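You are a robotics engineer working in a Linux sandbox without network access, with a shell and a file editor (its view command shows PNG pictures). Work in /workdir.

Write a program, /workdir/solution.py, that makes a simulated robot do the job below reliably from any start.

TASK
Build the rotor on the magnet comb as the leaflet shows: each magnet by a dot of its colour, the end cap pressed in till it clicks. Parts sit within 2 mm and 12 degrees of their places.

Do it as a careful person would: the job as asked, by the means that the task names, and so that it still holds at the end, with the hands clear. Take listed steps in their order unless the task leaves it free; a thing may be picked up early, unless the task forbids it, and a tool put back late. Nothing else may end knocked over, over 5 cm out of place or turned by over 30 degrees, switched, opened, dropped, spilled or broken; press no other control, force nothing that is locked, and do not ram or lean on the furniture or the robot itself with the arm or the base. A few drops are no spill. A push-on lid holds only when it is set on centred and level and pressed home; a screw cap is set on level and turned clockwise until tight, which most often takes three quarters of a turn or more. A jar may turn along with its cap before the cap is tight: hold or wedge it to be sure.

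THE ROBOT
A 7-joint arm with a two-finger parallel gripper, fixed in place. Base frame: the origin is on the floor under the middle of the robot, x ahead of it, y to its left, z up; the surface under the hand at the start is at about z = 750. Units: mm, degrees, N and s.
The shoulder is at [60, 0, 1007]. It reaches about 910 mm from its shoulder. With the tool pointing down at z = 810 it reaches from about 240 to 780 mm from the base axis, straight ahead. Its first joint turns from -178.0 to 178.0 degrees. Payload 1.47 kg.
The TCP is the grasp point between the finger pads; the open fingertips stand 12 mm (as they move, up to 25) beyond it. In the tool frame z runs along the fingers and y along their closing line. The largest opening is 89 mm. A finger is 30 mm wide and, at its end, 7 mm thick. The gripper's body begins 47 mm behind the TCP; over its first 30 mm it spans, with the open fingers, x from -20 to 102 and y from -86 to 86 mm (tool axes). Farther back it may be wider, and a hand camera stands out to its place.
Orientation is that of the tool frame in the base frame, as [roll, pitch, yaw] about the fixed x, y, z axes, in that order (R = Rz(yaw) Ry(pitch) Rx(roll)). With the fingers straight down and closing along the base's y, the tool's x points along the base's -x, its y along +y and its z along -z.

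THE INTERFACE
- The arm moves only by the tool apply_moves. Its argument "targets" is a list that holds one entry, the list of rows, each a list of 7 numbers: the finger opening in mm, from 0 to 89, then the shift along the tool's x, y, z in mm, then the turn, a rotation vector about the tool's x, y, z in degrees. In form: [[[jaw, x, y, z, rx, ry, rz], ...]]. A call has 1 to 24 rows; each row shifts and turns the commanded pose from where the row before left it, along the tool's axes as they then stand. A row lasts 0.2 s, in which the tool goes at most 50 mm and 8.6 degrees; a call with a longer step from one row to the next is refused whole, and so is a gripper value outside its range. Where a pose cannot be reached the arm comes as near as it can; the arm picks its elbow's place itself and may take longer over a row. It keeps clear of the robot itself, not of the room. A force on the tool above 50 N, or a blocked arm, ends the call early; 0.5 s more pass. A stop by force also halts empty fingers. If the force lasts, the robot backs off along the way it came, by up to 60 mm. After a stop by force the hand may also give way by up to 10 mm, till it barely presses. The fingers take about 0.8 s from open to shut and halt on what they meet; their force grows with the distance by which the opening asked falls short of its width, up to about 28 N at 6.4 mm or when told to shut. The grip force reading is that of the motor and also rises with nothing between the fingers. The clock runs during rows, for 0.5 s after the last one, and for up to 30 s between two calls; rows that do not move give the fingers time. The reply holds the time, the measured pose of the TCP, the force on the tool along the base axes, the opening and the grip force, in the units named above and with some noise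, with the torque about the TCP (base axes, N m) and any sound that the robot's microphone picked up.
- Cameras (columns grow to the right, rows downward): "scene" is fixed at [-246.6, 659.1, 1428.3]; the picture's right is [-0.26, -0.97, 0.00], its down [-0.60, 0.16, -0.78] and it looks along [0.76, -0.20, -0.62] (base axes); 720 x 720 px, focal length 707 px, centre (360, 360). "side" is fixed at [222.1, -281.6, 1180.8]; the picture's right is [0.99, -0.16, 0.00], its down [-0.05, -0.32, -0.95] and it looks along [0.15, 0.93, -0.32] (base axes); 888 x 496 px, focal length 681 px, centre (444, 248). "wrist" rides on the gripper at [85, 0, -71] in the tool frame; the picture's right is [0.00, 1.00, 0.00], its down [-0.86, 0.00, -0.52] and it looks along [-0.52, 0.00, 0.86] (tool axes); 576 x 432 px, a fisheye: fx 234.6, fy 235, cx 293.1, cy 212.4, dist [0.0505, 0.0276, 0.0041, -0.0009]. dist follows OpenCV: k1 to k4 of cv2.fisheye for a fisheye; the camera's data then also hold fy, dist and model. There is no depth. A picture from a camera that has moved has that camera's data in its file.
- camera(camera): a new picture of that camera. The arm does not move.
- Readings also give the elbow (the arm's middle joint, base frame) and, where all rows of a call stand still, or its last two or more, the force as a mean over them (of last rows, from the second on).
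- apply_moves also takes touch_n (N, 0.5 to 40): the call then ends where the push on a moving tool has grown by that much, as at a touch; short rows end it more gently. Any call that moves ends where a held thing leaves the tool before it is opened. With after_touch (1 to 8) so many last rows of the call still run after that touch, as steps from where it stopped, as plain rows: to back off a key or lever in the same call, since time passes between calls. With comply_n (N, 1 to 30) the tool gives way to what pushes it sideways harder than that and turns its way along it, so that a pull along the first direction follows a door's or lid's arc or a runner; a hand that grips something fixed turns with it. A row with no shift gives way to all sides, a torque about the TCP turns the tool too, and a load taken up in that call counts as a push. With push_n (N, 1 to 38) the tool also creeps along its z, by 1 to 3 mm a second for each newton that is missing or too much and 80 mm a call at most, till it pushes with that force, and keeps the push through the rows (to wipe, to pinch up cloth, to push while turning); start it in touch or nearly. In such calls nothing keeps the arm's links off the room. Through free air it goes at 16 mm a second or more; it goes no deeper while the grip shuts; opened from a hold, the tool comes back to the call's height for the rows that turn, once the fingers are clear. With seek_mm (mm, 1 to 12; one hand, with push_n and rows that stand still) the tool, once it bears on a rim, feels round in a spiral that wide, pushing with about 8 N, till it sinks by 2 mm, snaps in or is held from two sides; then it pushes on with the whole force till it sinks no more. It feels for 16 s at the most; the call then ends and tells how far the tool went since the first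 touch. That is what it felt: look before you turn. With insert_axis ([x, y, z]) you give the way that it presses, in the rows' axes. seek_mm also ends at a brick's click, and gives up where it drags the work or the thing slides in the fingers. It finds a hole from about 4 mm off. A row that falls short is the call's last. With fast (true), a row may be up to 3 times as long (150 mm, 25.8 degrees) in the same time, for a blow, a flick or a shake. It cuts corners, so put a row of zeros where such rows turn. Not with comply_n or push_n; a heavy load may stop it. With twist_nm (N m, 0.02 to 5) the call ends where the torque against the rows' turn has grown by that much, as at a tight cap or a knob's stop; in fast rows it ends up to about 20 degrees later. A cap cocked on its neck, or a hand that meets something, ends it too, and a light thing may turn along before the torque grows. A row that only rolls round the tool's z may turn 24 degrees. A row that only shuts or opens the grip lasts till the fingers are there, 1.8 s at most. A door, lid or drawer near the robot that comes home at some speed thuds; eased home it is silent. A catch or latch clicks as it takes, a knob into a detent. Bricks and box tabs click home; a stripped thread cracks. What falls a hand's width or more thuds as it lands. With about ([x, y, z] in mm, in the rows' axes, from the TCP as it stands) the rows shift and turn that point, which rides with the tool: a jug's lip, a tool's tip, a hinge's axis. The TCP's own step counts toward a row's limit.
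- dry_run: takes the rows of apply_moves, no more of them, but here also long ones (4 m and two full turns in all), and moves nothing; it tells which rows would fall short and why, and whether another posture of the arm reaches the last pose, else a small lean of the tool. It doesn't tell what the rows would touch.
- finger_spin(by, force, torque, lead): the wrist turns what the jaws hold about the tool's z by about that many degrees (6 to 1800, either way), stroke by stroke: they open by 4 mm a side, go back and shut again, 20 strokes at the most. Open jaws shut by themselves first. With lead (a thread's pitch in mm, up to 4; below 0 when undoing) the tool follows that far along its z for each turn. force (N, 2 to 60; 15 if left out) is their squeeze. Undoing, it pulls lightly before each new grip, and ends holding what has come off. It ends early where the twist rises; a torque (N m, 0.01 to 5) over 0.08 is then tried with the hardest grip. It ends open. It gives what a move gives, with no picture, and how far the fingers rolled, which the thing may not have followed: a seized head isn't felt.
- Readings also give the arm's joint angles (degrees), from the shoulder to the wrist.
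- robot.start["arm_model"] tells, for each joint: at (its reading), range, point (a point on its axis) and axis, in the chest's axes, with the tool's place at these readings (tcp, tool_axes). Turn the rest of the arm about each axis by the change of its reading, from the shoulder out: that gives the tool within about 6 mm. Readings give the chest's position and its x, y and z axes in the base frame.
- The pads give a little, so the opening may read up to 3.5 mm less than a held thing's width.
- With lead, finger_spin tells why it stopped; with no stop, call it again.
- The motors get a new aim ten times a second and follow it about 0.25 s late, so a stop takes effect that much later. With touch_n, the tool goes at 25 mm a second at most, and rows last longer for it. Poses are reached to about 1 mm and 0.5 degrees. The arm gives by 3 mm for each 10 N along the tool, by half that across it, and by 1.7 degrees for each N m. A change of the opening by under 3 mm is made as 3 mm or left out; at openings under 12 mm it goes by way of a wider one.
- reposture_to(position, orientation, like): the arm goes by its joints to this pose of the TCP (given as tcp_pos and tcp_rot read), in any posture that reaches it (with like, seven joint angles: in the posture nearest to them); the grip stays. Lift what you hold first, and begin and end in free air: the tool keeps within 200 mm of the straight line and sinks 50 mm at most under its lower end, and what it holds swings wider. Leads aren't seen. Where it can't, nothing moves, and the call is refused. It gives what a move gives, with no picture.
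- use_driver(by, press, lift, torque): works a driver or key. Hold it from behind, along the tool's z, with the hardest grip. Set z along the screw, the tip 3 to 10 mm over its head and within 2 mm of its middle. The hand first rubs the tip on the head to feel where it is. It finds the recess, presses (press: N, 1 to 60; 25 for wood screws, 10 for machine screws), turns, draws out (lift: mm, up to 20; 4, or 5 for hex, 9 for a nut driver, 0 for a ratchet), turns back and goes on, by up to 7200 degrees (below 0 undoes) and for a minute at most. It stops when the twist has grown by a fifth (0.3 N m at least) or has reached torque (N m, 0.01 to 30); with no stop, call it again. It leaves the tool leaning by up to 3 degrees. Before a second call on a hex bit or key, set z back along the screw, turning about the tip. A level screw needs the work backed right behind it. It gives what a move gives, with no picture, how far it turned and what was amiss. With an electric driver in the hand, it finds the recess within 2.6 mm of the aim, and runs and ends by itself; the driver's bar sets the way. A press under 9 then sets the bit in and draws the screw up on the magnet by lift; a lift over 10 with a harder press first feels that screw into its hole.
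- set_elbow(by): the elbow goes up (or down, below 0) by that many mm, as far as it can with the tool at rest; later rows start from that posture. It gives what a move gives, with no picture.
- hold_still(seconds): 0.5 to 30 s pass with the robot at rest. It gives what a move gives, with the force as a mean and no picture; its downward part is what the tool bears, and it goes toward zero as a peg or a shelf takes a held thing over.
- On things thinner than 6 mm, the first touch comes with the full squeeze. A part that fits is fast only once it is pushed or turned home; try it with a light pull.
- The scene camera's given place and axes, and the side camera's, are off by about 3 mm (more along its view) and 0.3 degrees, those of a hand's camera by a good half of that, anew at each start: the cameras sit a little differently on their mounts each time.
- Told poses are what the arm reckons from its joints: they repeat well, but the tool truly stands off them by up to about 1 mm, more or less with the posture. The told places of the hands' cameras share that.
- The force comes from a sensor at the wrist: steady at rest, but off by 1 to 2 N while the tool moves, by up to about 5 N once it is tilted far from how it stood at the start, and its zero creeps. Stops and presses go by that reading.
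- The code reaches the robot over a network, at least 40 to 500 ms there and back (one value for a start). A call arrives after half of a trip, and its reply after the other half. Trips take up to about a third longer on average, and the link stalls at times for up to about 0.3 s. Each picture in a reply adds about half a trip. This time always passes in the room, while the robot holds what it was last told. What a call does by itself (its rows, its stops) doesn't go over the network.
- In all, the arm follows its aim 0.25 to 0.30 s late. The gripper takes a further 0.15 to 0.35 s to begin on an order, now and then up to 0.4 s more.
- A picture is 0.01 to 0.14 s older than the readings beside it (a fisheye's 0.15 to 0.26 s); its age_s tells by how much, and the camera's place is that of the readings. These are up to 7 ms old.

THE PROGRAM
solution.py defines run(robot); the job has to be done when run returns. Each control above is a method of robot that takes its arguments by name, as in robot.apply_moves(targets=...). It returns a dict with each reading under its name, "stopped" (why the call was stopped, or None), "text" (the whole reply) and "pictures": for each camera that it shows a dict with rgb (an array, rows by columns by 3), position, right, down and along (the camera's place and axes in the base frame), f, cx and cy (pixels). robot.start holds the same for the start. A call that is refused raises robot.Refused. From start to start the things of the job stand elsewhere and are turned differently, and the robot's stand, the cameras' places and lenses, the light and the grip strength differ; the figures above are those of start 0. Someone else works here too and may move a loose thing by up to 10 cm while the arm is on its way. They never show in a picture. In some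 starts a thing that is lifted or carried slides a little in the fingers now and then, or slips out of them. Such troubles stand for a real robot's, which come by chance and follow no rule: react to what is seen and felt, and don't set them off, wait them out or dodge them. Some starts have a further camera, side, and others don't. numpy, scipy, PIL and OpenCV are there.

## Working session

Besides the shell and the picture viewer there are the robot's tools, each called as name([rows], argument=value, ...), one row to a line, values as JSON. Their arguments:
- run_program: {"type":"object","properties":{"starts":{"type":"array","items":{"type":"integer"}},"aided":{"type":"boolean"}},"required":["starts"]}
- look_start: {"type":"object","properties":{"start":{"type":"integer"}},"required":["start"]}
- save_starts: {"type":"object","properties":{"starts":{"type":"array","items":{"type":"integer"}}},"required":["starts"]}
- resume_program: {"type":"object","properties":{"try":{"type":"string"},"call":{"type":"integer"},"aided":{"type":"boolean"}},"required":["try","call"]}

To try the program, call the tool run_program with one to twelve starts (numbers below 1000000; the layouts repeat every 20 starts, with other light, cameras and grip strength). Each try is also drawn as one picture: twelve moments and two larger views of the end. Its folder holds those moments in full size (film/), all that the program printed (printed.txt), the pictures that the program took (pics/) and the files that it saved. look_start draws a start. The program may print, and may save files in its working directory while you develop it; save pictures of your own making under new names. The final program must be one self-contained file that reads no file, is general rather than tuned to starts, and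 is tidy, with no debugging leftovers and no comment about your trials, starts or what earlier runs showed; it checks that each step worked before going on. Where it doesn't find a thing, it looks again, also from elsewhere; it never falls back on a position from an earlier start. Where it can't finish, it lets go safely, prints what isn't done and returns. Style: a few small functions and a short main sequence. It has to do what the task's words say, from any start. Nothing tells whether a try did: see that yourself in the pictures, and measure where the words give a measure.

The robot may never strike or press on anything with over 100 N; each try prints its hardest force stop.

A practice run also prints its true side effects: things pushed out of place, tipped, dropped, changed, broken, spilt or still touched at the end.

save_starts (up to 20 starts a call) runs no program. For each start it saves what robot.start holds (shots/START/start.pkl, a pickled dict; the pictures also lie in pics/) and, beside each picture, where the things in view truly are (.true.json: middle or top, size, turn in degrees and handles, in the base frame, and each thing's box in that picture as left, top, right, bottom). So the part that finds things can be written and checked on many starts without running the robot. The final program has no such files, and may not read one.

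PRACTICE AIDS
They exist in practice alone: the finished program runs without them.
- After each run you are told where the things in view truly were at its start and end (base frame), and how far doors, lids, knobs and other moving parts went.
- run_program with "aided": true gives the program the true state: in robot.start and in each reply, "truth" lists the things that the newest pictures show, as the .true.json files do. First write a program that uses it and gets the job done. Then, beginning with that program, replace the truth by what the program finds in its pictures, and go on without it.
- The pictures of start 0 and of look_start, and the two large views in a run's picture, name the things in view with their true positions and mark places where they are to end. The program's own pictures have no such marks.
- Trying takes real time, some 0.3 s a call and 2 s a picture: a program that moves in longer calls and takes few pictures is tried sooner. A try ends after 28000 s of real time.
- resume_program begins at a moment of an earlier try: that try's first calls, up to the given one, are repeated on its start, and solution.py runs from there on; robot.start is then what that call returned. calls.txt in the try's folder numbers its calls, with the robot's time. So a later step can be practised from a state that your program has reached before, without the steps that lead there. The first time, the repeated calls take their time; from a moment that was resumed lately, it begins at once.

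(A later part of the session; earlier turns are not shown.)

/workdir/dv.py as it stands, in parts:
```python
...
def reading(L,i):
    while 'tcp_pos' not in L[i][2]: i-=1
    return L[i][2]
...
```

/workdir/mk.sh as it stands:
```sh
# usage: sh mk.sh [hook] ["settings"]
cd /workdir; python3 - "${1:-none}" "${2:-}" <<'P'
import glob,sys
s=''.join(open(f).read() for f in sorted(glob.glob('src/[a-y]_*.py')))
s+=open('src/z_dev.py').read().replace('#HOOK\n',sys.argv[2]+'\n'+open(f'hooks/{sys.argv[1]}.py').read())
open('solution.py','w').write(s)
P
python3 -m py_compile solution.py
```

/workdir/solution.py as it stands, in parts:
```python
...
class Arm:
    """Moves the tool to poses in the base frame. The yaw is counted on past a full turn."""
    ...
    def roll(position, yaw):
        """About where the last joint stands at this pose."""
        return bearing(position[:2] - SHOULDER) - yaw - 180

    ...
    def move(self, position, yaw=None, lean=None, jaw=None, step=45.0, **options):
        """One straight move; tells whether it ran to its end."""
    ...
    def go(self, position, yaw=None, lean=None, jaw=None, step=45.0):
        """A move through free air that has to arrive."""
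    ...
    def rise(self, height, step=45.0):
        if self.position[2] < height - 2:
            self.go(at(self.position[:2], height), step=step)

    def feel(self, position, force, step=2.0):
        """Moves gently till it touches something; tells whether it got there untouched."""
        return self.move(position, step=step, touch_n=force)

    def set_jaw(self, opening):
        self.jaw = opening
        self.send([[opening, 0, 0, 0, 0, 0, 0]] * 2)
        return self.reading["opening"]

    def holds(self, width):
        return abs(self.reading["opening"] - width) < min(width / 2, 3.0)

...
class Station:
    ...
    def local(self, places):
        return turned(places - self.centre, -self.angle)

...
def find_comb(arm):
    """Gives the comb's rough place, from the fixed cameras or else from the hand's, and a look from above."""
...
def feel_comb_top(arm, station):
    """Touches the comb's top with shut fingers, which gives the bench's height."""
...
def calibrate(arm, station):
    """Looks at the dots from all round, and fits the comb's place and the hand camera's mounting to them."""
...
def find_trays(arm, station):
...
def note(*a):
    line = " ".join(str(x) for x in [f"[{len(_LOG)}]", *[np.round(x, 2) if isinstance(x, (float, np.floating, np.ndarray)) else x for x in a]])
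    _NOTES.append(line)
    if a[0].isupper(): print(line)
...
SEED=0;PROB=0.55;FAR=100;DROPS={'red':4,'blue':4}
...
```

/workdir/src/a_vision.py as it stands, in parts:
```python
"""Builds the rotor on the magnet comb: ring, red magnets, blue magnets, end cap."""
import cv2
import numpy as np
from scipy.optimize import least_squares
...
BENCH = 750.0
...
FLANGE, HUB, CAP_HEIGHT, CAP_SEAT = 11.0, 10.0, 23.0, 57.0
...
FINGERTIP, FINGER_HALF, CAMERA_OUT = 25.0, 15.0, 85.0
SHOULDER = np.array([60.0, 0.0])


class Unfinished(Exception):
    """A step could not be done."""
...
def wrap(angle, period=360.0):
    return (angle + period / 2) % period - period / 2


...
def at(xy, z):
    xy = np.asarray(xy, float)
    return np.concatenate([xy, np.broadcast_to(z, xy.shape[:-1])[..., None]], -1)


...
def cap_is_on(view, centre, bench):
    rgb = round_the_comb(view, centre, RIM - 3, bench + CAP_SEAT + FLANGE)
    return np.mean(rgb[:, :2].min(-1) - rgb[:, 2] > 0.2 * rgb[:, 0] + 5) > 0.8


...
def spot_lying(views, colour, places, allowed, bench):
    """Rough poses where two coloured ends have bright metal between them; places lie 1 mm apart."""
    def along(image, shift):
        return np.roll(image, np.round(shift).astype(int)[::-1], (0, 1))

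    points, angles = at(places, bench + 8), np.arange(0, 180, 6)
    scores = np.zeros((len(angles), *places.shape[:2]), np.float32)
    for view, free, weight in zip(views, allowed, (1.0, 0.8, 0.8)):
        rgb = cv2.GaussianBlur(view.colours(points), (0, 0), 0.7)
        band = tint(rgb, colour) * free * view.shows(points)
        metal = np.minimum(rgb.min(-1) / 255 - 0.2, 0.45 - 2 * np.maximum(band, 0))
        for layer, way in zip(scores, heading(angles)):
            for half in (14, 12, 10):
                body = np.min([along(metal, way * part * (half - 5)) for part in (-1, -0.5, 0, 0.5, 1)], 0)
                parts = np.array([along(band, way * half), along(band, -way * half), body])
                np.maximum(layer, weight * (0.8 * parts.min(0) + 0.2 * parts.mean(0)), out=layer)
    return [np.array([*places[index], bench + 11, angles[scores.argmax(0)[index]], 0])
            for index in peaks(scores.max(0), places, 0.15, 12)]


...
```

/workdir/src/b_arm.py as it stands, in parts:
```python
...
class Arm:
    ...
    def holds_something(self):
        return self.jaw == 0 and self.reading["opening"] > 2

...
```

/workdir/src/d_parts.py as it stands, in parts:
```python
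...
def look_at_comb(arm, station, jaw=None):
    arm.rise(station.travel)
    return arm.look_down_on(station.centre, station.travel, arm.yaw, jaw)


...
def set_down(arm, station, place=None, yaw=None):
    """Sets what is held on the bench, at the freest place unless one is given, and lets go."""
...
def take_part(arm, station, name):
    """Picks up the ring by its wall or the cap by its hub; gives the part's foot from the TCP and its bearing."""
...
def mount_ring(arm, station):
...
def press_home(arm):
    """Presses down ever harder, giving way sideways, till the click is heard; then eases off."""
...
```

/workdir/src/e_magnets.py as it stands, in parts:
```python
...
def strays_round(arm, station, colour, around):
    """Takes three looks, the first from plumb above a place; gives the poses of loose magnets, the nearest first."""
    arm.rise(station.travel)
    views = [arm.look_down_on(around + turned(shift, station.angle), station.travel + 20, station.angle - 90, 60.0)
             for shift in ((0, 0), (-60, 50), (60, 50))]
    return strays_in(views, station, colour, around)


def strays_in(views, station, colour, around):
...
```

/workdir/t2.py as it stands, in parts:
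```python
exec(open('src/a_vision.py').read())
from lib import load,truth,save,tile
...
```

```bash
cd /workdir; cat src/d_parts.py src/f_run.py src/z_dev.py; cat hooks/*.py
```

```text
# ---------------------------------------------------------------- handling

def choose_grasp(arm, station, name, position, jaw, yaws):
    """The yaw and lean at which the hand keeps clearest of everything else."""
    def merit(grasp):
        yaw, lean = grasp
        room = station.clearance(position + attitude(yaw, lean).apply(hand_points(jaw)), but=name)
        return min(room, 25) - abs(lean) - abs(arm.roll(position, yaw)) / 60 - 1000 * (not within_reach(position, yaw, lean))

    yaws = [yaw for yaw in yaws if abs(arm.roll(position, yaw)) < 160]
    return max(((yaw, lean) for yaw in yaws for lean in (0, 5, 10, 15, 20)), key=merit)


def look_at_comb(arm, station, jaw=None):
    arm.rise(station.travel)
    return arm.look_down_on(station.centre, station.travel, arm.yaw, jaw)


def lower_in(arm, base, depth, width, force):
    """Lowers what is held past the comb's top, a little aside where it catches; tells whether it went in.

    base is where the TCP would be if the thing's foot stood on the bench."""
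    for shift in [np.zeros(2), *[size * heading(angle) for size in (0.9, 1.8) for angle in range(0, 360, 60)]]:
        aim = base + [*shift, 0]
        arm.move(at(aim[:2], arm.position[2]))
        arm.feel(aim + [0, 0, depth], force, step=2.5)
        height = arm.position[2] - base[2]
        note("lowered", shift, height)
        if not arm.holds(width):
            return False
        if height < COMB_TOP - 7:
            return True
        arm.move(arm.position + [0, 0, 3])
    return False


def note_loose_parts(arm, station):
    view = survey(arm, station, (0, 15))
    for name in {"ring", "cap"} - station.mounted:
        score, centre = spot_part(view, station, name)
        if score > 0.25:
            station.loose[name] = centre


def free_places(station):
    """Places on the bench in front of the comb, those between the trays first."""
    return station.place(sorted(lattice((-120, -180), (120, -90), 15), key=lambda local: np.hypot(*local + [0, 125])))


def set_down(arm, station, place=None, yaw=None):
    """Sets what is held on the bench, at the freest place unless one is given, and lets go."""
    if place is None:
        note_loose_parts(arm, station)
        place = max(free_places(station), key=lambda p: min(station.clearance(at(p[None], station.bench)), 60))
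    arm.go(at(place, station.travel), yaw, 0.0)
    arm.feel(at(place, station.bench + 15), 3, step=4)
    station.last_pick = place
    arm.set_jaw(min(arm.reading["opening"] + 16, 89.0))
    arm.rise(station.travel)


# ---------------------------------------------------------------- ring and cap

def survey(arm, station, viewpoint, jaw=None):
    arm.rise(station.travel)
    return arm.look_down_on(station.place(viewpoint), station.bench + 260, station.angle - 90, jaw)


def spot_part(view, station, name):
    places = station.centre + grid(440, 2.0)
    local = station.local(places)
    allowed = (abs(local[..., 0]) < 370) & (local[..., 1] > -260) & (local[..., 1] < 160)
    allowed &= np.linalg.norm(local, axis=-1) > 50
    return (spot_ring if name == "ring" else spot_cap)(view, places, allowed, station.bench, 2.0)


def find_part(arm, station, name):
    """Looks for the ring or the cap till a look from above confirms it; gives its centre and that look."""
    fit = fit_ring if name == "ring" else fit_cap
    for viewpoint in ((0, 15), (-170, 40), (170, 40), (0, -80)):
        score, centre = spot_part(survey(arm, station, viewpoint, 89.0), station, name)
        if score < 0.25:
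            continue
        view = arm.look_down_on(centre, station.travel + 25, bearing(centre - SHOULDER) - 180)
        centre, contrast = fit(view, centre, station.bench)
        note(name, score, contrast, station.local(centre).round())
        if contrast > 0.35:
            station.loose[name] = centre
            return centre, view
    raise Unfinished(f"the {name} is not found")


def take_part(arm, station, name):
    """Picks up the ring by its wall or the cap by its hub; gives the part's foot from the TCP and its bearing."""
    fit, width, jaw, height = {"ring": (fit_ring, 2 * RIM, 76.0, 40.0), "cap": (fit_cap, 2 * HUB, 36.0, 38.0)}[name]
    for _ in range(6):
        centre, view = find_part(arm, station, name)
        spokes = spoke_bearing(view, centre, station.bench)
        yaw, lean = choose_grasp(arm, station, name, at(centre, station.bench + height), jaw, np.arange(-450, 120, 10))
        # The pads take the part at the same place however the tool leans.
        grip = at(centre, station.bench + height - 16) - attitude(yaw, lean).apply([0, 0, 16]) + [0, 0, lean / 5]
        arm.go(at(grip[:2], station.travel), yaw, lean, jaw)
        if not arm.descend(grip):
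            continue
        again, contrast = fit(arm.look(), centre, station.bench)
        if contrast < 0.2 or np.linalg.norm(again - centre) > 4:
            note("MOVED", again - centre, contrast)
            continue
        arm.set_jaw(0.0)
        if arm.holds(width):
            foot = arm.rotation.inv().apply(at(centre, station.bench) - arm.position)
            arm.lift(station.travel)
            del station.loose[name]
            return foot, spokes - arm.yaw
        arm.set_jaw(jaw)
    raise Unfinished(f"the {name} cannot be taken")


def carry_to_comb(arm, station, foot, yaw):
    """Brings a part over the comb; gives where the TCP would be if the part stood on the bench there."""
    base = at(station.centre, station.bench) - attitude(yaw, arm.lean).apply(foot)
    arm.go(at(base[:2], station.travel), yaw)
    return base


def mount_ring(arm, station):
    for _ in range(5):
        foot, _ = take_part(arm, station, "ring")
        base = carry_to_comb(arm, station, foot, arm.nearest_yaw(station.centre, station.angle - 90))
        if arm.holds(2 * RIM) and lower_in(arm, base, RING_SEAT - 1, 2 * RIM, 6):
            arm.set_jaw(72.0)
        elif arm.holds(2 * RIM):
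            set_down(arm, station)
        if ring_is_seated(look_at_comb(arm, station, 89.0), station.centre, station.bench):
            station.mounted.add("ring")
            return
    raise Unfinished("the ring does not go over the comb")


def press_home(arm):
    """Presses down ever harder, giving way sideways, till the click is heard; then eases off."""
    def push_to(force):
        felt = arm.force()
        shift = arm.rotation.inv().apply([0.15 * felt[0], 0.15 * felt[1], -0.38 * (force - felt[2])])
        arm.send([[arm.jaw, *shift / 2, 0, 0, 0]] * 2 + [[arm.jaw, 0, 0, 0, 0, 0, 0]] * 3)
        note("press", arm.reading["tcp_pos"][2], arm.force().round())

    for _ in range(14):
        if arm.clicked or arm.force()[2] > 42:
            break
        push_to(min(arm.force()[2] + 9, 45))
    for _ in range(3):
        if arm.force()[2] > 3:
            push_to(0)
    arm.position = arm.measured()[0]


def mount_cap(arm, station):
    arm.clicked = False
    for _ in range(5):
        foot, spokes = take_part(arm, station, "cap")
        yaws = wrap(station.angle - spokes, 60) + np.arange(-480, 180, 60)
        base = carry_to_comb(arm, station, foot, min(yaws, key=lambda y: abs(arm.roll(station.centre, y))))
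        if arm.holds(2 * HUB):
            arm.feel(base + [0, 0, CAP_SEAT - 2], 4, step=2)
            note("cap sunk to", arm.position[2] - base[2])
            press_home(arm)
            arm.set_jaw(40.0)
        if cap_is_on(look_at_comb(arm, station, 89.0), station.centre, station.bench):
            note("cap on", arm.clicked)
            return
    raise Unfinished("the cap does not go on")


def run(robot):
    arm = Arm(robot)
    station = find_comb(arm)
    feel_comb_top(arm, station)
    calibrate(arm, station)
    find_trays(arm, station)
    mount_ring(arm, station)
    mount_magnets(arm, station, "red")
    mount_magnets(arm, station, "blue")
    mount_cap(arm, station)


# ---- practice only
import pickle, traceback, time
_LOG = []
_STATE = {}
np.set_printoptions(suppress=True)
_NOTES = []
def note(*a):
    line = " ".join(str(x) for x in [f"[{len(_LOG)}]", *[np.round(x, 2) if isinstance(x, (float, np.floating, np.ndarray)) else x for x in a]])
    _NOTES.append(line)
    if a[0].isupper(): print(line)
def truth_of(colour, pose):
    T = [t for n, k, q in _LOG[-6:] for t in q.get("truth", []) if colour in t["name"]]
    if not T: return ""
    t = min(T, key=lambda t: np.linalg.norm(np.array(t["centre"]) - pose[:3]))
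    return f"TRUE {t['centre']} {t['yaw']} {t['tilt']}"
class _Rec:
    def __init__(s, robot):
        s.r = robot; s.start = robot.start; s.Refused = robot.Refused
    def __getattr__(s, n):
        def f(**k):
            r = getattr(s.r, n)(**k)
            q = dict(r); q["pictures"] = {c: {**p, "rgb": cv2.imencode(".png", p["rgb"])[1]} for c, p in r.get("pictures", {}).items()}
            q["by"] = [x.name for x in traceback.extract_stack()[:-1] if x.filename == __file__][1:] if "__file__" in globals() else []
            if "arm" in _STATE: q["mount"] = _STATE["arm"].mount
            if "station" in _STATE: q["station"] = dict(_STATE["station"].__dict__)
            _LOG.append((n, k, q))
            if "heard" in r: note("HEARD", r["heard"])
            if r["stopped"] and "as much as was asked" not in r["stopped"]:
                st = _STATE.get("station"); p = np.array(r["tcp_pos"]); _STATE["arm"].lost_at = p
                note("STOP", r["stopped"][:60], q["by"][2:5], len(k.get("targets", [[]])[0]), st and st.local(p[:2]).round(), p[2].round())
            return r
        return f
def _keep(cls, name):
    init = cls.__init__
    def f(s, *a, **k):
        init(s, *a, **k); _STATE[name] = s
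    cls.__init__ = f
_keep(Arm, "arm"); _keep(Station, "station")
#HOOK
_run = run
def run(robot):
    t = time.time()
    try:
        _run(_Rec(robot))
    except Exception:
        print(traceback.format_exc())
    pickle.dump(_LOG, open("log.pkl", "wb"))
    open("notes.txt", "w").write("\n".join(_NOTES) + "\n")
    print("real", round(time.time() - t))
_insert, _mount = insert_magnet, mount_magnets
_DROP = {"left": 0, "rng": None}
def insert_magnet(arm, station, foot, slot):
    if _DROP["rng"] is None: _DROP["rng"] = np.random.default_rng(int(abs(arm.robot.start["tcp_pos"][0] * 10 + arm.robot.start["tcp_pos"][2] * 1000)) + SEED)
    rng = _DROP["rng"]
    if _DROP["left"] > 0 and rng.random() < PROB:
        _DROP["left"] -= 1
        goal = at(station.centre, station.travel)
        far = rng.uniform(3, FAR); way = (goal - arm.position) / np.linalg.norm(goal - arm.position)
        step = rng.uniform(8, 14)
        arm.move(arm.position + way * max(far - 2 * step, 1), arm.yaw + rng.uniform(-15, 15))
        arm.move(arm.position + way * min(4 * step, 2 * far), arm.yaw + rng.uniform(-20, 20), jaw=9.0, step=step)
        arm.set_jaw(0.0)
        note("dropped", far)
        return False
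    return _insert(arm, station, foot, slot)
def mount_magnets(arm, station, colour):
    _DROP["left"] = DROPS[colour]
    _mount(arm, station, colour)
    if colour == "red" and not DROPS["blue"]: raise Unfinished("stress test done")
```

```bash
cd /workdir; cat src/e_magnets.py
```

```text
# ---------------------------------------------------------------- a dropped magnet

GRIP_DEPTH, LOW_LEAN = 12.0, 60.0


def open_to_view(station, view, places):
    """Which places lie on the free bench and are not hidden by the comb's top."""
    local = station.local(places)
    sight = places + (view.position[:2] - places) * 50 / (view.position[2] - station.bench - 8)
    return (abs(local[..., 0]) < 300) & (abs(local[..., 1] + 80) < 155) & (distance(sight, station.centre) > RIM)


def strays_round(arm, station, colour, around):
    """Takes three looks, the first from plumb above a place; gives the poses of loose magnets, the nearest first."""
    arm.rise(station.travel)
    views = [arm.look_down_on(around + turned(shift, station.angle), station.travel + 20, station.angle - 90, 60.0)
             for shift in ((0, 0), (-60, 50), (60, 50))]
    return strays_in(views, station, colour, around)


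def strays_in(views, station, colour, around):
    places = around + grid(150, 1.0)
    allowed = [open_to_view(station, view, places) for view in views]
    fits = [fit_lying(views, colour, pose) for pose in spot_lying(views, colour, places, allowed, station.bench)]
    ends = [end for pose, shown in fits if shown > 0.2 for end in face_points(pose, np.array([[-14, 0], [14, 0]]))]
    tops = spot_standing(views, colour, places, allowed[0] & (distance(places, station.centre) > RIM + 3), station.bench)
    fits += [fit_standing(views, colour, top) for top in tops if all(distance(top, end) > 6 for end in ends)]
    for pose, shown in fits:
        note("stray", pose, shown, truth_of(colour, pose))
    return sorted((pose for pose, shown in fits if shown > 0.2), key=lambda pose: distance(pose, around))


def find_stray(arm, station, colour):
    """Searches outward from the last pick till a look from right above confirms a magnet; gives its pose."""
    places = sorted(station.place(lattice((-160, -160), (160, 20), 160)), key=lambda p: distance(p, station.last_pick))
    for around in [station.last_pick, *places]:
        seen = strays_round(arm, station, colour, around)
        for guess in seen:
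            close = seen if distance(guess, around) < 20 else strays_round(arm, station, colour, guess[:2])
            if close and distance(close[0], guess) < 20:
                station.strays, station.last_pick = close[1:], close[0][:2]
                return close[0]
    raise Unfinished(f"a {colour} magnet is not found")


def pinch(station, pose, yaw, shift):
    """A grasp from above on a lying magnet: merit, the fingertips' middle, yaw and opening."""
    face = face_points(pose, lattice((-16, -4), (16, 4), 2)) + [0, 0, MAGNET[1] / 2]
    along, across = (turned(face[:, :2] - pose[:2], -yaw) - [shift, 0]).T
    held, near = abs(along) < FINGER_HALF, abs(along) < FINGER_HALF + 2
    if held.mean() < 0.2:
        return None
    low, high = across[held].min(), across[held].max()
    middle = pose[:2] + turned([shift, (low + high) / 2], yaw)
    jaw = 2 * abs(across[near] - (low + high) / 2).max() + 5
    top = min(face[held & (abs(across - side) < 1.5), 2].max() for side in (low, high))
    path = lattice((-FINGER_HALF, (high - low) / 2), (FINGER_HALF, jaw / 2 + 7), 4)
    path = middle + turned(np.concatenate([path, -path]), yaw)
    depths = [min(top - station.ground(path, margin).max(), 2.5) for margin in (0.3, 1.2, 3.0)]
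    hand = hand_points(jaw)
    room = station.clearance(at(middle, top - 4 + FINGERTIP) + attitude(yaw).apply(hand[hand[:, 2] < 0]))
    skew = abs(wrap(yaw - pose[3], 180))
    merit = np.maximum(depths, -1) @ [4, 2, 1] + min(room, 6) - min(skew, 110 - skew) / 10 + 3 * held.mean()
    return merit - 100 * (not within_reach(at(middle, top + FINGERTIP), yaw, 0.0)), at(middle, top), yaw, jaw


def low_grasp(station, centre, yaw):
    """The TCP when a finger's corner grips a lying magnet's end, its foot from the TCP, and the TCP when it stands."""
    leaning = attitude(yaw, LOW_LEAN)
    grip = at(centre + 9 * heading(yaw), station.bench) - leaning.apply([-FINGER_HALF, 0, FINGERTIP])
    foot = leaning.inv().apply(at(centre - 16 * heading(yaw), station.bench + 2) - grip)
    return grip, at(centre, station.bench) - attitude(yaw, LOW_LEAN - 90).apply(foot)


def room_to_stand_up(station, centre, yaw):
    """How clear the hand keeps; it has to lean across the arm."""
    grip, stand = low_grasp(station, centre, yaw)
    if not 55 < abs(wrap(Arm.roll(centre, yaw))) < 100 or not within_reach(grip, yaw, LOW_LEAN):
        return -np.inf
    hand = hand_points(18)
    return station.clearance(np.concatenate([grip + attitude(yaw, LOW_LEAN).apply(hand),
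                                             stand + attitude(yaw, LOW_LEAN - 90).apply(hand)]))


def grip_on_ground(arm, position):
    """Goes down till the fingers touch, and shuts them just above that."""
    if arm.descend(position + [0, 0, 8]):
        if not arm.feel(position - [0, 0, 4], 3):
            arm.move(arm.position + [0, 0, 0.6])
        arm.set_jaw(0.0)
    note("Ground", arm.reading["tcp_pos"][2] - position[2], arm.reading["opening"])


def choose_pinch(station, pose, tried):
    """The best grasp from above, and rather not one that has failed."""
    def merit(grasp):
        alike = [distance(grasp[1], top) < 8 and abs(wrap(grasp[2] - yaw, 180)) < 25 for top, yaw in tried]
        return grasp[0] - 6 * sum(alike)

    grasps = [pinch(station, pose, pose[3] + skew, shift) for skew in range(0, 360, 10) for shift in range(-24, 25, 3)]
    note("merit", max(merit(grasp) for grasp in grasps if grasp))
    return max(filter(None, grasps), key=merit)[1:]


def lift_out(arm, station, pose, tried):
    """Lays a magnet where there is room to stand it up."""
    choices = [(place, bearing(place - SHOULDER) - 180 + turn) for place in free_places(station) for turn in (80, -80, 65, -65)]
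    place, along = max(choices, key=lambda choice: min(room_to_stand_up(station, *choice), 22))
    top, yaw, jaw = choose_pinch(station, pose, tried)
    note("Pinch", wrap(yaw - pose[3]), top[:2] - pose[:2], jaw, station.local(place), wrap(along - station.angle))
    arm.go(at(top[:2], station.travel), arm.nearest_yaw(top, yaw), 0.0, jaw)
    grip_on_ground(arm, top + [0, 0, FINGERTIP - 4])
    arm.lift(station.travel)
    if not arm.holds_something():
        tried.append((top, yaw))
        return
    turn = arm.nearest_yaw(place, along - (pose[3] - yaw) * (arm.reading["opening"] > 10), 180)
    set_down(arm, station, place + turned(top[:2] - pose[:2], turn - yaw), turn)


def stand_up(arm, station, centre, yaw):
    """Takes a lying magnet by one end with the hand leaning far over, and turns it upright on the bench."""
    grip, stand = low_grasp(station, centre, yaw)
    arm.go(at(grip[:2], BENCH + 200), arm.nearest_yaw(grip, yaw), 0.0, 18.0)
    arm.straighten()
    arm.go(at(grip[:2], station.travel), lean=LOW_LEAN)
    grip_on_ground(arm, grip)
    arm.lift(station.bench + 65)
    if arm.holds_something():
        arm.go(at(stand[:2], station.bench + 65), lean=LOW_LEAN - 90)
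        arm.feel(stand - [0, 0, 6], 1.5, step=1.5)
        note("Stood", arm.position[2] - stand[2], arm.force(), arm.reading["joint angles"])
        arm.set_jaw(30.0)
    arm.rise(station.travel, step=20)
    arm.go(arm.position, lean=0.0)


def recover_magnet(arm, station, colour):
    """Finds a magnet that is neither in its tray nor in the comb and gets it upright; gives its top and bearing."""
    station.emptied.add(colour)
    note_loose_parts(arm, station)
    tried = []
    for _ in range(12):
        pose = find_stray(arm, station, colour)
        if pose[4] == 90:
            return pose[:3] + [0, 0, MAGNET[2] / 2], pose[3] + 90
        yaw = max((pose[3], pose[3] + 180), key=lambda yaw: room_to_stand_up(station, pose[:2], yaw))
        note("room", room_to_stand_up(station, pose[:2], yaw))
        on_bench = station.ground(face_points(pose, lattice((-16, 0), (16, 0), 8)), 5).max() == station.bench
        if on_bench and pose[2] < station.bench + 8 and room_to_stand_up(station, pose[:2], yaw) > 8:
            stand_up(arm, station, pose[:2], yaw)
        else:
            lift_out(arm, station, pose, tried)
    raise Unfinished(f"a dropped {colour} magnet cannot be stood up")


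# ---------------------------------------------------------------- the magnets

def take_magnet(arm, station, top, angle):
    """Picks up a standing magnet by its faces; gives its foot from the TCP, or None if it is not held."""
    grip = top + [0, 0, FINGERTIP - GRIP_DEPTH]
    arm.go(at(top[:2], station.travel), arm.nearest_yaw(top, angle, 180), 0.0, 18.0)
    station.last_pick = top[:2]
    if arm.descend(grip):
        arm.set_jaw(0.0)
    foot = arm.rotation.inv().apply(top - [0, 0, MAGNET[2]] - arm.measured()[0]) * [1, 0, 1]
    arm.lift(station.travel)
    return foot if arm.holds(MAGNET[1]) else None


def insert_magnet(arm, station, foot, slot):
    """Lowers the held magnet inside the ring and into its slot; tells whether it was let go there."""
    yaw = arm.nearest_yaw(station.centre, slot + 90, 180)
    base = at(station.centre + SLOT_CIRCLE * heading(slot), station.bench) - attitude(yaw).apply(foot)
    inside_ring = base[:2] - heading(slot)
    arm.go(at(inside_ring, station.travel), yaw)
    if arm.holds(MAGNET[1]):
        arm.feel(at(inside_ring, base[2] + COMB_TOP + 3), 4, step=3)
    inserted = arm.holds(MAGNET[1]) and lower_in(arm, base, COMB_TOP - 12, MAGNET[1], 4)
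    if inserted:
        arm.set_jaw(14.0)
    elif arm.holds(MAGNET[1]):
        set_down(arm, station)
    arm.rise(station.travel)
    return inserted


def magnets_in_tray(arm, station, colour):
    """The tops and bearings of the magnets that stand in their sockets, upright or leaning."""
    centre, angle = station.trays[colour]
    view, sockets, height = look_at_tray(arm, station, centre, angle), station.sockets(colour), station.bench + MAGNET_TOP
    leaning = sockets[:, None] + np.linspace(-4, 4, 5)[:, None] * heading(angle + 90)
    shown = magnet_tops(view, colour, leaning, angle, height).max(1)
    note("in tray", shown)
    return [(at(socket, height), angle) for socket in sockets[shown > 0.15]]


def mount_magnets(arm, station, colour):
    slots = station.slot_bearings(colour)
    for _ in range(15):
        empty = slots[~slots_filled(look_at_comb(arm, station), station.centre, slots, colour, station.bench)]
        if len(empty) == 0:
            return
        magnets = magnets_in_tray(arm, station, colour) or [recover_magnet(arm, station, colour)]
        for (top, angle), slot in zip(magnets, empty):
            foot = take_magnet(arm, station, top, angle)
            if foot is None or not insert_magnet(arm, station, foot, slot):
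                break
    raise Unfinished(f"not all {colour} magnets are in")
```

View /workdir/start0/pics/000_scene.png

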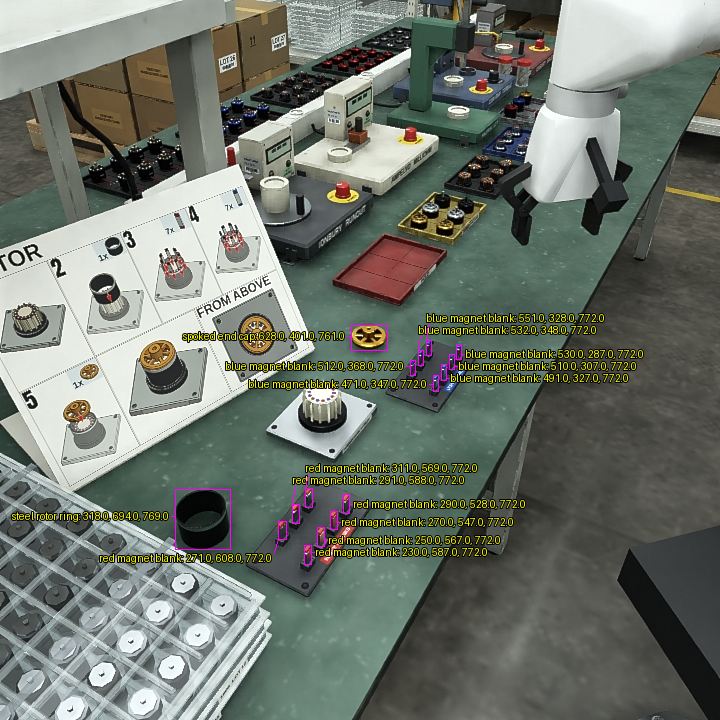

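```bash
cd /workdir; cat dv.py sl.py t5.py; ls runs runs/010 hooks; nproc
```

```text
import pickle,glob,sys
_src=''.join(open(f).read() for f in sorted(glob.glob('/workdir/src/[a-y]_*.py')))
exec(_src)
from lib import save,tile
np.set_printoptions(suppress=True,linewidth=170)
def note(*a): pass
def truth_of(*a): pass
def station(q):
    s=Station(np.zeros(2),0);s.__dict__.update(q['station']);return s
def log(n,s='*'): return pickle.load(open(glob.glob(f'/workdir/runs/{n:03d}_start{s}/log.pkl')[0],'rb'))
def view(L,i,cal=True):
    q=L[i][2];c,p=list(q['pictures'].items())[0];p={**p,'rgb':cv2.imdecode(p['rgb'],1)}
    return View(p,q['mount']) if c=='wrist' and cal else View(p)
def pics(L,by=None): return [i for i,(n,k,q) in enumerate(L) if q['pictures'] and (by is None or by in q['by'])]
def crop(v,box=(160,320,213,373),size=400,label='',gamma=.7):
    im=v.rgb[box[0]:box[1],box[2]:box[3]];im=cv2.resize((255*(im/255.)**gamma).astype(np.uint8),(size,size*(box[1]-box[0])//(box[3]-box[2])),interpolation=cv2.INTER_CUBIC)
    cv2.putText(im,str(label),(3,16),0,.55,(255,255,0),2);return im
def true(q,name): return [t for t in q.get('truth',[]) if name in t['name']]
def reading(L,i):
    while 'tcp_pos' not in L[i][2]: i-=1
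    return L[i][2]
def inhand(L,i):
    r=reading(L,i);R=Rotation.from_euler('xyz',r['tcp_rot'],degrees=True);p=np.array(r['tcp_pos'])
    T=L[i][2].get('truth',[])
    if not T: return None
    t=min(T,key=lambda t:np.linalg.norm(np.array(t['centre'])-p-R.apply([0,0,25])))
    return t['name'][:6],R.inv().apply(np.array(t['centre'])-p).round(1).tolist(),t['tilt'],round(wrap(t['yaw']-r['tcp_rot'][2],180)),r['opening']
from dv import *
r,s,a,b=map(int,sys.argv[1:5])
L=log(r,s)
for i in range(a,min(b,len(L))):
    n,k,q=L[i]
    if n=='camera': print(i,'camera');continue
    print(i,'/'.join(q['by'][-5:-2]),len(k['targets'][0]),'jaw',round(k['targets'][0][0][0],1),k.get('touch_n',''),q['tcp_pos'],q['tcp_rot'],'F',q['wrist_force'],q['opening'],q['gripper_force'],np.round(q['joint angles']).astype(int).tolist(),(q['stopped'] or '')[11:110])
from dv import *
import dv,time
P=[];out=[]
def note(*a):
    if a[0]=='peak': P.append(round(float(a[1]),2))
    else: out.append(f"{'S' if a[1][4]==90 else 'L'}{a[2]:.2f}{a[3]}")
dv.note=note
for r,s in eval(sys.argv[1]):
    L=log(r,s);K=pics(L,'look_around') or pics(L,'strays_round')
    for j in range(0,len(K),3):
        q=L[K[j]][2];st=station(q);st.strays=[];V=[view(L,k) for k in K[j:j+3]];col='blue' if 'blue' in st.emptied else 'red'
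        T=[np.array(t['centre']) for n,k,q in L[K[j]:K[j+2]+1] for t in q.get('truth',[]) if col in t['name'] and t['centre'][2]<785]
        dv.truth_of=lambda col,p:'' if T and min(distance(t,p) for t in T)<4 else '!'
        around=V[0].position[:2];P.clear();out.clear()
        strays_in(V,st,col,around);print(s,K[j],sorted({round(distance(t,around)) for t in T}),P,out)
hooks:
drop.py
none.py

runs:
002_start3
003_start3
004_start3
005_start3
006_start2
007_start0
007_start1
007_start13
007_start4
007_start5
007_start6
008_start10
008_start11
008_start12
008_start7
008_start8
008_start9
009_start14
010_start15
010_start16
010_start17
010_start18
2ls: cannot access 'runs/010': No such file or directory
```

```bash
cd /workdir; for d in runs/007* runs/008* runs/009*; do echo "== $d"; grep -hE "^\[[0-9]+\] (ring|cap|press|HEARD)" $d/notes.txt | tr '\n' ';' | cut -c1-700; echo; done
```

```text
== runs/007_start0

== runs/007_start1

== runs/007_start13

== runs/007_start4

== runs/007_start5

== runs/007_start6

== runs/008_start10
[34] ring 0.84 0.57 [-198.   35.];[212] cap 1.0 0.96 [  -3. -115.];[220] cap sunk to 59.5;[221] press 845.5 [-2. -1.  3.];[222] press 844.8 [-1. -1.  6.];[223] press 844.7 [-3. -2. 12.];[224] HEARD snap;[224] press 842.7 [-4. -3. 15.];[225] press 842.8 [2. 1. 4.];[226] press 842.8 [2. 1. 3.];[231] cap on True;

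== runs/008_start11
[34] ring 0.85 0.64 [-107.   47.];[210] cap 0.88 0.91 [129.  28.];[218] cap sunk to 57.73;[219] press 846.2 [-1. -1.  4.];[220] press 846.1 [-3. -2.  9.];[221] press 846.0 [-5. -3. 13.];[222] press 845.8 [-4. -2. 16.];[223] press 844.7 [-4. -2. 19.];[224] press 844.6 [-5. -3. 23.];[225] HEARD snap;[225] press 843.9 [-7. -4. 27.];[226] press 843.9 [ 3.  2. 13.];[227] press 843.9 [4. 3. 7.];[228] press 843.9 [4. 3. 3.];[233] cap on True;

== runs/008_start12
[34] ring 0.89 0.62 [ -11. -174.];[212] cap 0.5 0.93 [147.  15.];[220] cap sunk to 58.0;[221] press 845.7 [-1. -1.  5.];[222] press 845.6 [-4. -4. 10.];[223] press 845.5 [-4. -4. 14.];[224] press 844.7 [-4. -3. 16.];[225] press 843.7 [-3. -3. 19.];[226] HEARD snap;[226] press 842.9 [-5. -3. 22.];[227] press 843.0 [ 3.  3. 11.];[228] press 842.9 [3. 2. 6.];[229] press 843.0 [2. 3. 3.];[234] cap on True;

== runs/008_start7
[34] ring 0.85 0.59 [-153.   28.];[221] cap 1.0 0.93 [ -26. -165.];[229] cap sunk to 58.0;[230] press 845.4 [-1. -1.  5.];[231] press 845.3 [-3. -2. 10.];[232] press 845.1 [-4. -4. 16.];[233] press 843.7 [-4. -3. 17.];[234] HEARD snap;[234] press 842.7 [-6. -5. 22.];[235] press 842.7 [2. 2. 7.];[236] press 842.7 [2. 3. 3.];[237] press 842.7 [3. 3. 1.];[242] cap on True;

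== runs/008_start8
[35] ring 0.92 0.73 [  41. -158.];[211] cap 0.96 0.94 [243.  20.];

== runs/008_start9
[34] ring 0.87 0.6 [   3. -133.];[209] cap 0.29 0.96 [158.  24.];[217] cap sunk to 57.95;[218] press 845.9 [-1. -1.  6.];[219] press 845.8 [-2. -2. 12.];[220] HEARD snap;[220] press 844.5 [-2. -4. 15.];[221] press 844.5 [1. 1. 4.];[222] press 844.5 [2. 2. 2.];[227] cap on True;

== runs/009_start14
[34] ring 0.85 0.55 [-157.   12.];
grep: runs/007_start0/notes.txt: No such file or directory
grep: runs/007_start1/notes.txt: No such file or directory
grep: runs/007_start13/notes.txt: No such file or directory
grep: runs/007_start4/notes.txt: No such file or directory
grep: runs/007_start5/notes.txt: No such file or directory
grep: runs/007_start6/notes.txt: No such file or directory
```

```bash
cd /workdir; tail -5 runs/008_start8/notes.txt; tail -12 runs/008_start8/printed.txt | cut -c1-200; ls -la src
```

```text
[192] lowered [0. 0.] 43.8
[203] lowered [0. 0.] 43.7
[207] blue [1 1 0 1 1 1 1]
[211] cap 0.96 0.94 [243.  20.]
[217] STOP stopped in row 4: the held thing left the tool; the commande ['take_part', 'rise', 'go'] 5 [242.  19.] 856.0
    ~~~~~~~^^^^^^^^^^^^^^
  File "solution.py", line 761, in slipped
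    arm.look_down_on(here, station.travel + 20, station.angle - 90 + turn, jaw=89.0)
    ~~~~~~~~~~~~~~~~^^^^^^^^^^^^^^^^^^^^^^^^^^^^^^^^^^^^^^^^^^^^^^^^^^^^^^^^^^^^^^^^
  File "solution.py", line 408, in look_down_on
    self.go(position, self.nearest_yaw(position, yaw), 0.0, jaw)
    ~~~~~~~^^^^^^^^^^^^^^^^^^^^^^^^^^^^^^^^^^^^^^^^^^^^^^^^^^^^^
  File "solution.py", line 383, in go
    raise Unfinished(f"the hand does not get to {np.round(position)}")
<run_path>.Unfinished: the hand does not get to [810. 123. 888.]

real 251
total 72
drwxr-xr-x  2 agent agent  4096 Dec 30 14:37 .
drwxr-xr-x 11 agent agent  4096 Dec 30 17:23 ..
-rw-r--r--  1 agent agent 17539 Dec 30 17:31 a_vision.py
-rw-r--r--  1 agent agent  8057 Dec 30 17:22 b_arm.py
-rw-r--r--  1 agent agent  7056 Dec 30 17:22 c_station.py
-rw-r--r--  1 agent agent  7598 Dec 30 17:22 d_parts.py
-rw-r--r--  1 agent agent 10837 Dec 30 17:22 e_magnets.py
-rw-r--r--  1 agent agent   293 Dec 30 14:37 f_run.py
-rw-r--r--  1 agent agent  2144 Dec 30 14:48 z_dev.py
```

```bash
cd /workdir; cp -r src old/src3; python3 - <<'P'
import re
def sub(f,a,b):
    s=open(f).read(); assert s.count(a)==1,(f,a,s.count(a)); open(f,'w').write(s.replace(a,b))
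f='src/e_magnets.py'
sub(f,'def strays_round(arm, station, colour, around):','def strays_round(arm, station, colour, around, least):')
sub(f,'    return strays_in(views, station, colour, around)\n','    return strays_in(views, station, colour, around, least)\n')
sub(f,'def strays_in(views, station, colour, around):','def strays_in(views, station, colour, around, least):')
sub(f,'fits if shown > 0.2 for end','fits if shown > least for end')
sub(f,'fits if shown > 0.2), key','fits if shown > least), key')
sub(f,'''    for around in [station.last_pick, *places]:
        seen = strays_round(arm, station, colour, around)
''','''    for least, around in itertools.product((0.3, 0.2), [station.last_pick, *places]):
        seen = strays_round(arm, station, colour, around, least)
''')
sub(f,'strays_round(arm, station, colour, guess[:2])','strays_round(arm, station, colour, guess[:2], least)')
f='src/a_vision.py'
sub(f,'import cv2\n','import itertools\n\nimport cv2\n')
sub(f,'places, 0.15, 12)]','places, 0.18, 12)]')
f='src/d_parts.py'
s=open(f).read()
s=s[:s.index('def mount_cap')]+'''def put_cap_on(arm, station):
    """Sets the cap on the ring with a spoke along the trays' rows, and presses it."""
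    foot, spokes = take_part(arm, station, "cap")
    yaws = wrap(station.angle - spokes, 60) + np.arange(-480, 180, 60)
    base = carry_to_comb(arm, station, foot, min(yaws, key=lambda y: abs(arm.roll(station.centre, y))))
    if arm.holds(2 * HUB):
        arm.feel(base + [0, 0, CAP_SEAT - 2], 4)
        note("cap sunk to", arm.position[2] - base[2])
    if arm.holds(2 * HUB):
        press_home(arm)
        arm.set_jaw(40.0)


def press_cap_again(arm, station):
    """Presses on the hub with shut fingertips."""
    top = at(station.centre, station.bench + CAP_SEAT + CAP_HEIGHT + FINGERTIP)
    arm.go(top + [0, 0, 25])
    arm.set_jaw(0.0)
    if not arm.feel(top - [0, 0, 4], 3):
        press_home(arm)


def mount_cap(arm, station):
    arm.clicked = is_on = False
    for _ in range(6):
        (press_cap_again if is_on else put_cap_on)(arm, station)
        is_on = cap_is_on(look_at_comb(arm, station, 89.0), station.centre, station.bench)
        note("cap on", is_on, arm.clicked)
        if is_on and arm.clicked:
            return
    raise Unfinished("the cap does not click home")
'''
open(f,'w').write(s)
open('src/f_run.py','w').write('''

# ---------------------------------------------------------------- the job

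def learn_station(arm):
    station = find_comb(arm)
    feel_comb_top(arm, station)
    calibrate(arm, station)
    find_trays(arm, station)
    return station


def withdraw(arm, station):
    """Sets down what is still held and takes the hand clear."""
    with contextlib.suppress(Unfinished, arm.robot.Refused):
        if station and arm.holds_something():
            arm.rise(station.travel, step=10)
            set_down(arm, station)
    with contextlib.suppress(arm.robot.Refused):
        arm.set_jaw(min(arm.reading["opening"] + 10, 89.0))
        arm.move(at(arm.position[:2], max(arm.position[2], BENCH + 200)), step=15)


def run(robot):
    arm, station = Arm(robot), None
    steps = [("ring", mount_ring), ("red", mount_magnets), ("blue", mount_magnets), ("cap", mount_cap)]
    try:
        station = learn_station(arm)
        for name, mount in steps:
            mount(arm, station, name)
            station.mounted.add(name)
        print("The rotor is built.")
    except (Unfinished, robot.Refused) as trouble:
        missing = [name for name, _ in steps if not station or name not in station.mounted]
        print(f"Not done: {', '.join(missing)} ({trouble}).")
    withdraw(arm, station)
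''')
sub('src/a_vision.py','import itertools\n','import contextlib\nimport itertools\n')
P
cat > src/f_run.py <<'P'


# ---------------------------------------------------------------- the job

def learn_station(arm):
    station = find_comb(arm)
    feel_comb_top(arm, station)
    calibrate(arm, station)
    find_trays(arm, station)
    return station


def withdraw(arm, station):
    """Sets down what is still held and takes the hand clear."""
    with contextlib.suppress(Unfinished, arm.robot.Refused):
        if station and arm.holds_something():
            arm.rise(station.travel, step=10)
            set_down(arm, station)
    with contextlib.suppress(arm.robot.Refused):
        arm.set_jaw(min(arm.reading["opening"] + 10, 89.0))
        arm.move(at(arm.position[:2], max(arm.position[2], BENCH + 200)), step=15)


def run(robot):
    arm, station = Arm(robot), None
    try:
        station = learn_station(arm)
        mount_ring(arm, station)
        mount_magnets(arm, station, "red")
        mount_magnets(arm, station, "blue")
        mount_cap(arm, station)
        print("The rotor is built.")
    except (Unfinished, robot.Refused) as trouble:
        missing = [words for name, words in STEPS.items() if not station or name not in station.mounted]
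        print(f"Stopped, as {trouble}. Not done: {', '.join(missing)}.")
    withdraw(arm, station)
P
python3 - <<'P'
def sub(f,a,b):
    s=open(f).read(); assert s.count(a)==1,(f,a,s.count(a)); open(f,'w').write(s.replace(a,b))
sub('/workdir/src/a_vision.py','SHOULDER = np.array([60.0, 0.0])\n','SHOULDER = np.array([60.0, 0.0])\nSTEPS = {"ring": "the ring", "red": "the red magnets", "blue": "the blue magnets", "cap": "the end cap"}\n')
sub('/workdir/src/e_magnets.py','''        if len(empty) == 0:
            return
''','''        if len(empty) == 0:
            station.mounted.add(colour)
            return
''')
sub('/workdir/src/d_parts.py','''        if is_on and arm.clicked:
            return
''','''        if is_on and arm.clicked:
            station.mounted.add("cap")
            return
''')
P
cat > hooks/parts.py <<'P'
_carry = carry_to_comb
_DROP = {"ring": DROPS["ring"], "cap": DROPS["cap"], "rng": None}
def carry_to_comb(arm, station, foot, yaw):
    if _DROP["rng"] is None: _DROP["rng"] = np.random.default_rng(int(abs(arm.robot.start["tcp_pos"][0] * 10 + arm.robot.start["tcp_pos"][2] * 1000)) + SEED)
    rng = _DROP["rng"]; name = "ring" if arm.reading["opening"] > 40 else "cap"
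    if _DROP[name] > 0:
        _DROP[name] -= 1
        goal = at(station.centre, station.travel); whole = np.linalg.norm(goal - arm.position)
        far = rng.uniform(3, FAR); way = (goal - arm.position) / whole
        step = rng.uniform(8, 14); turn = (yaw - arm.yaw) / whole
        arm.move(arm.position + way * max(far - 2 * step, 1), arm.yaw + turn * max(far - 2 * step, 1))
        arm.move(arm.position + way * min(4 * step, 2 * far), arm.yaw + turn * min(4 * step, 2 * far), jaw=arm.reading["opening"] + 6, step=step)
        arm.set_jaw(0.0)
        q = arm.robot.camera(camera="scene")
        note("DROPPED", name, far, [(station.local(np.array(t["centre"][:2])).round().tolist(), t["centre"][2], t["tilt"]) for t in q["truth"] if name in t["name"]])
    return _carry(arm, station, foot, yaw)
def mount_magnets(arm, station, colour):
    station.mounted.add(colour)
P
sh mk.sh parts "SEED=0;FAR=80;DROPS={'ring':1,'cap':1}"; grep -c . solution.py
```

```text
961
```

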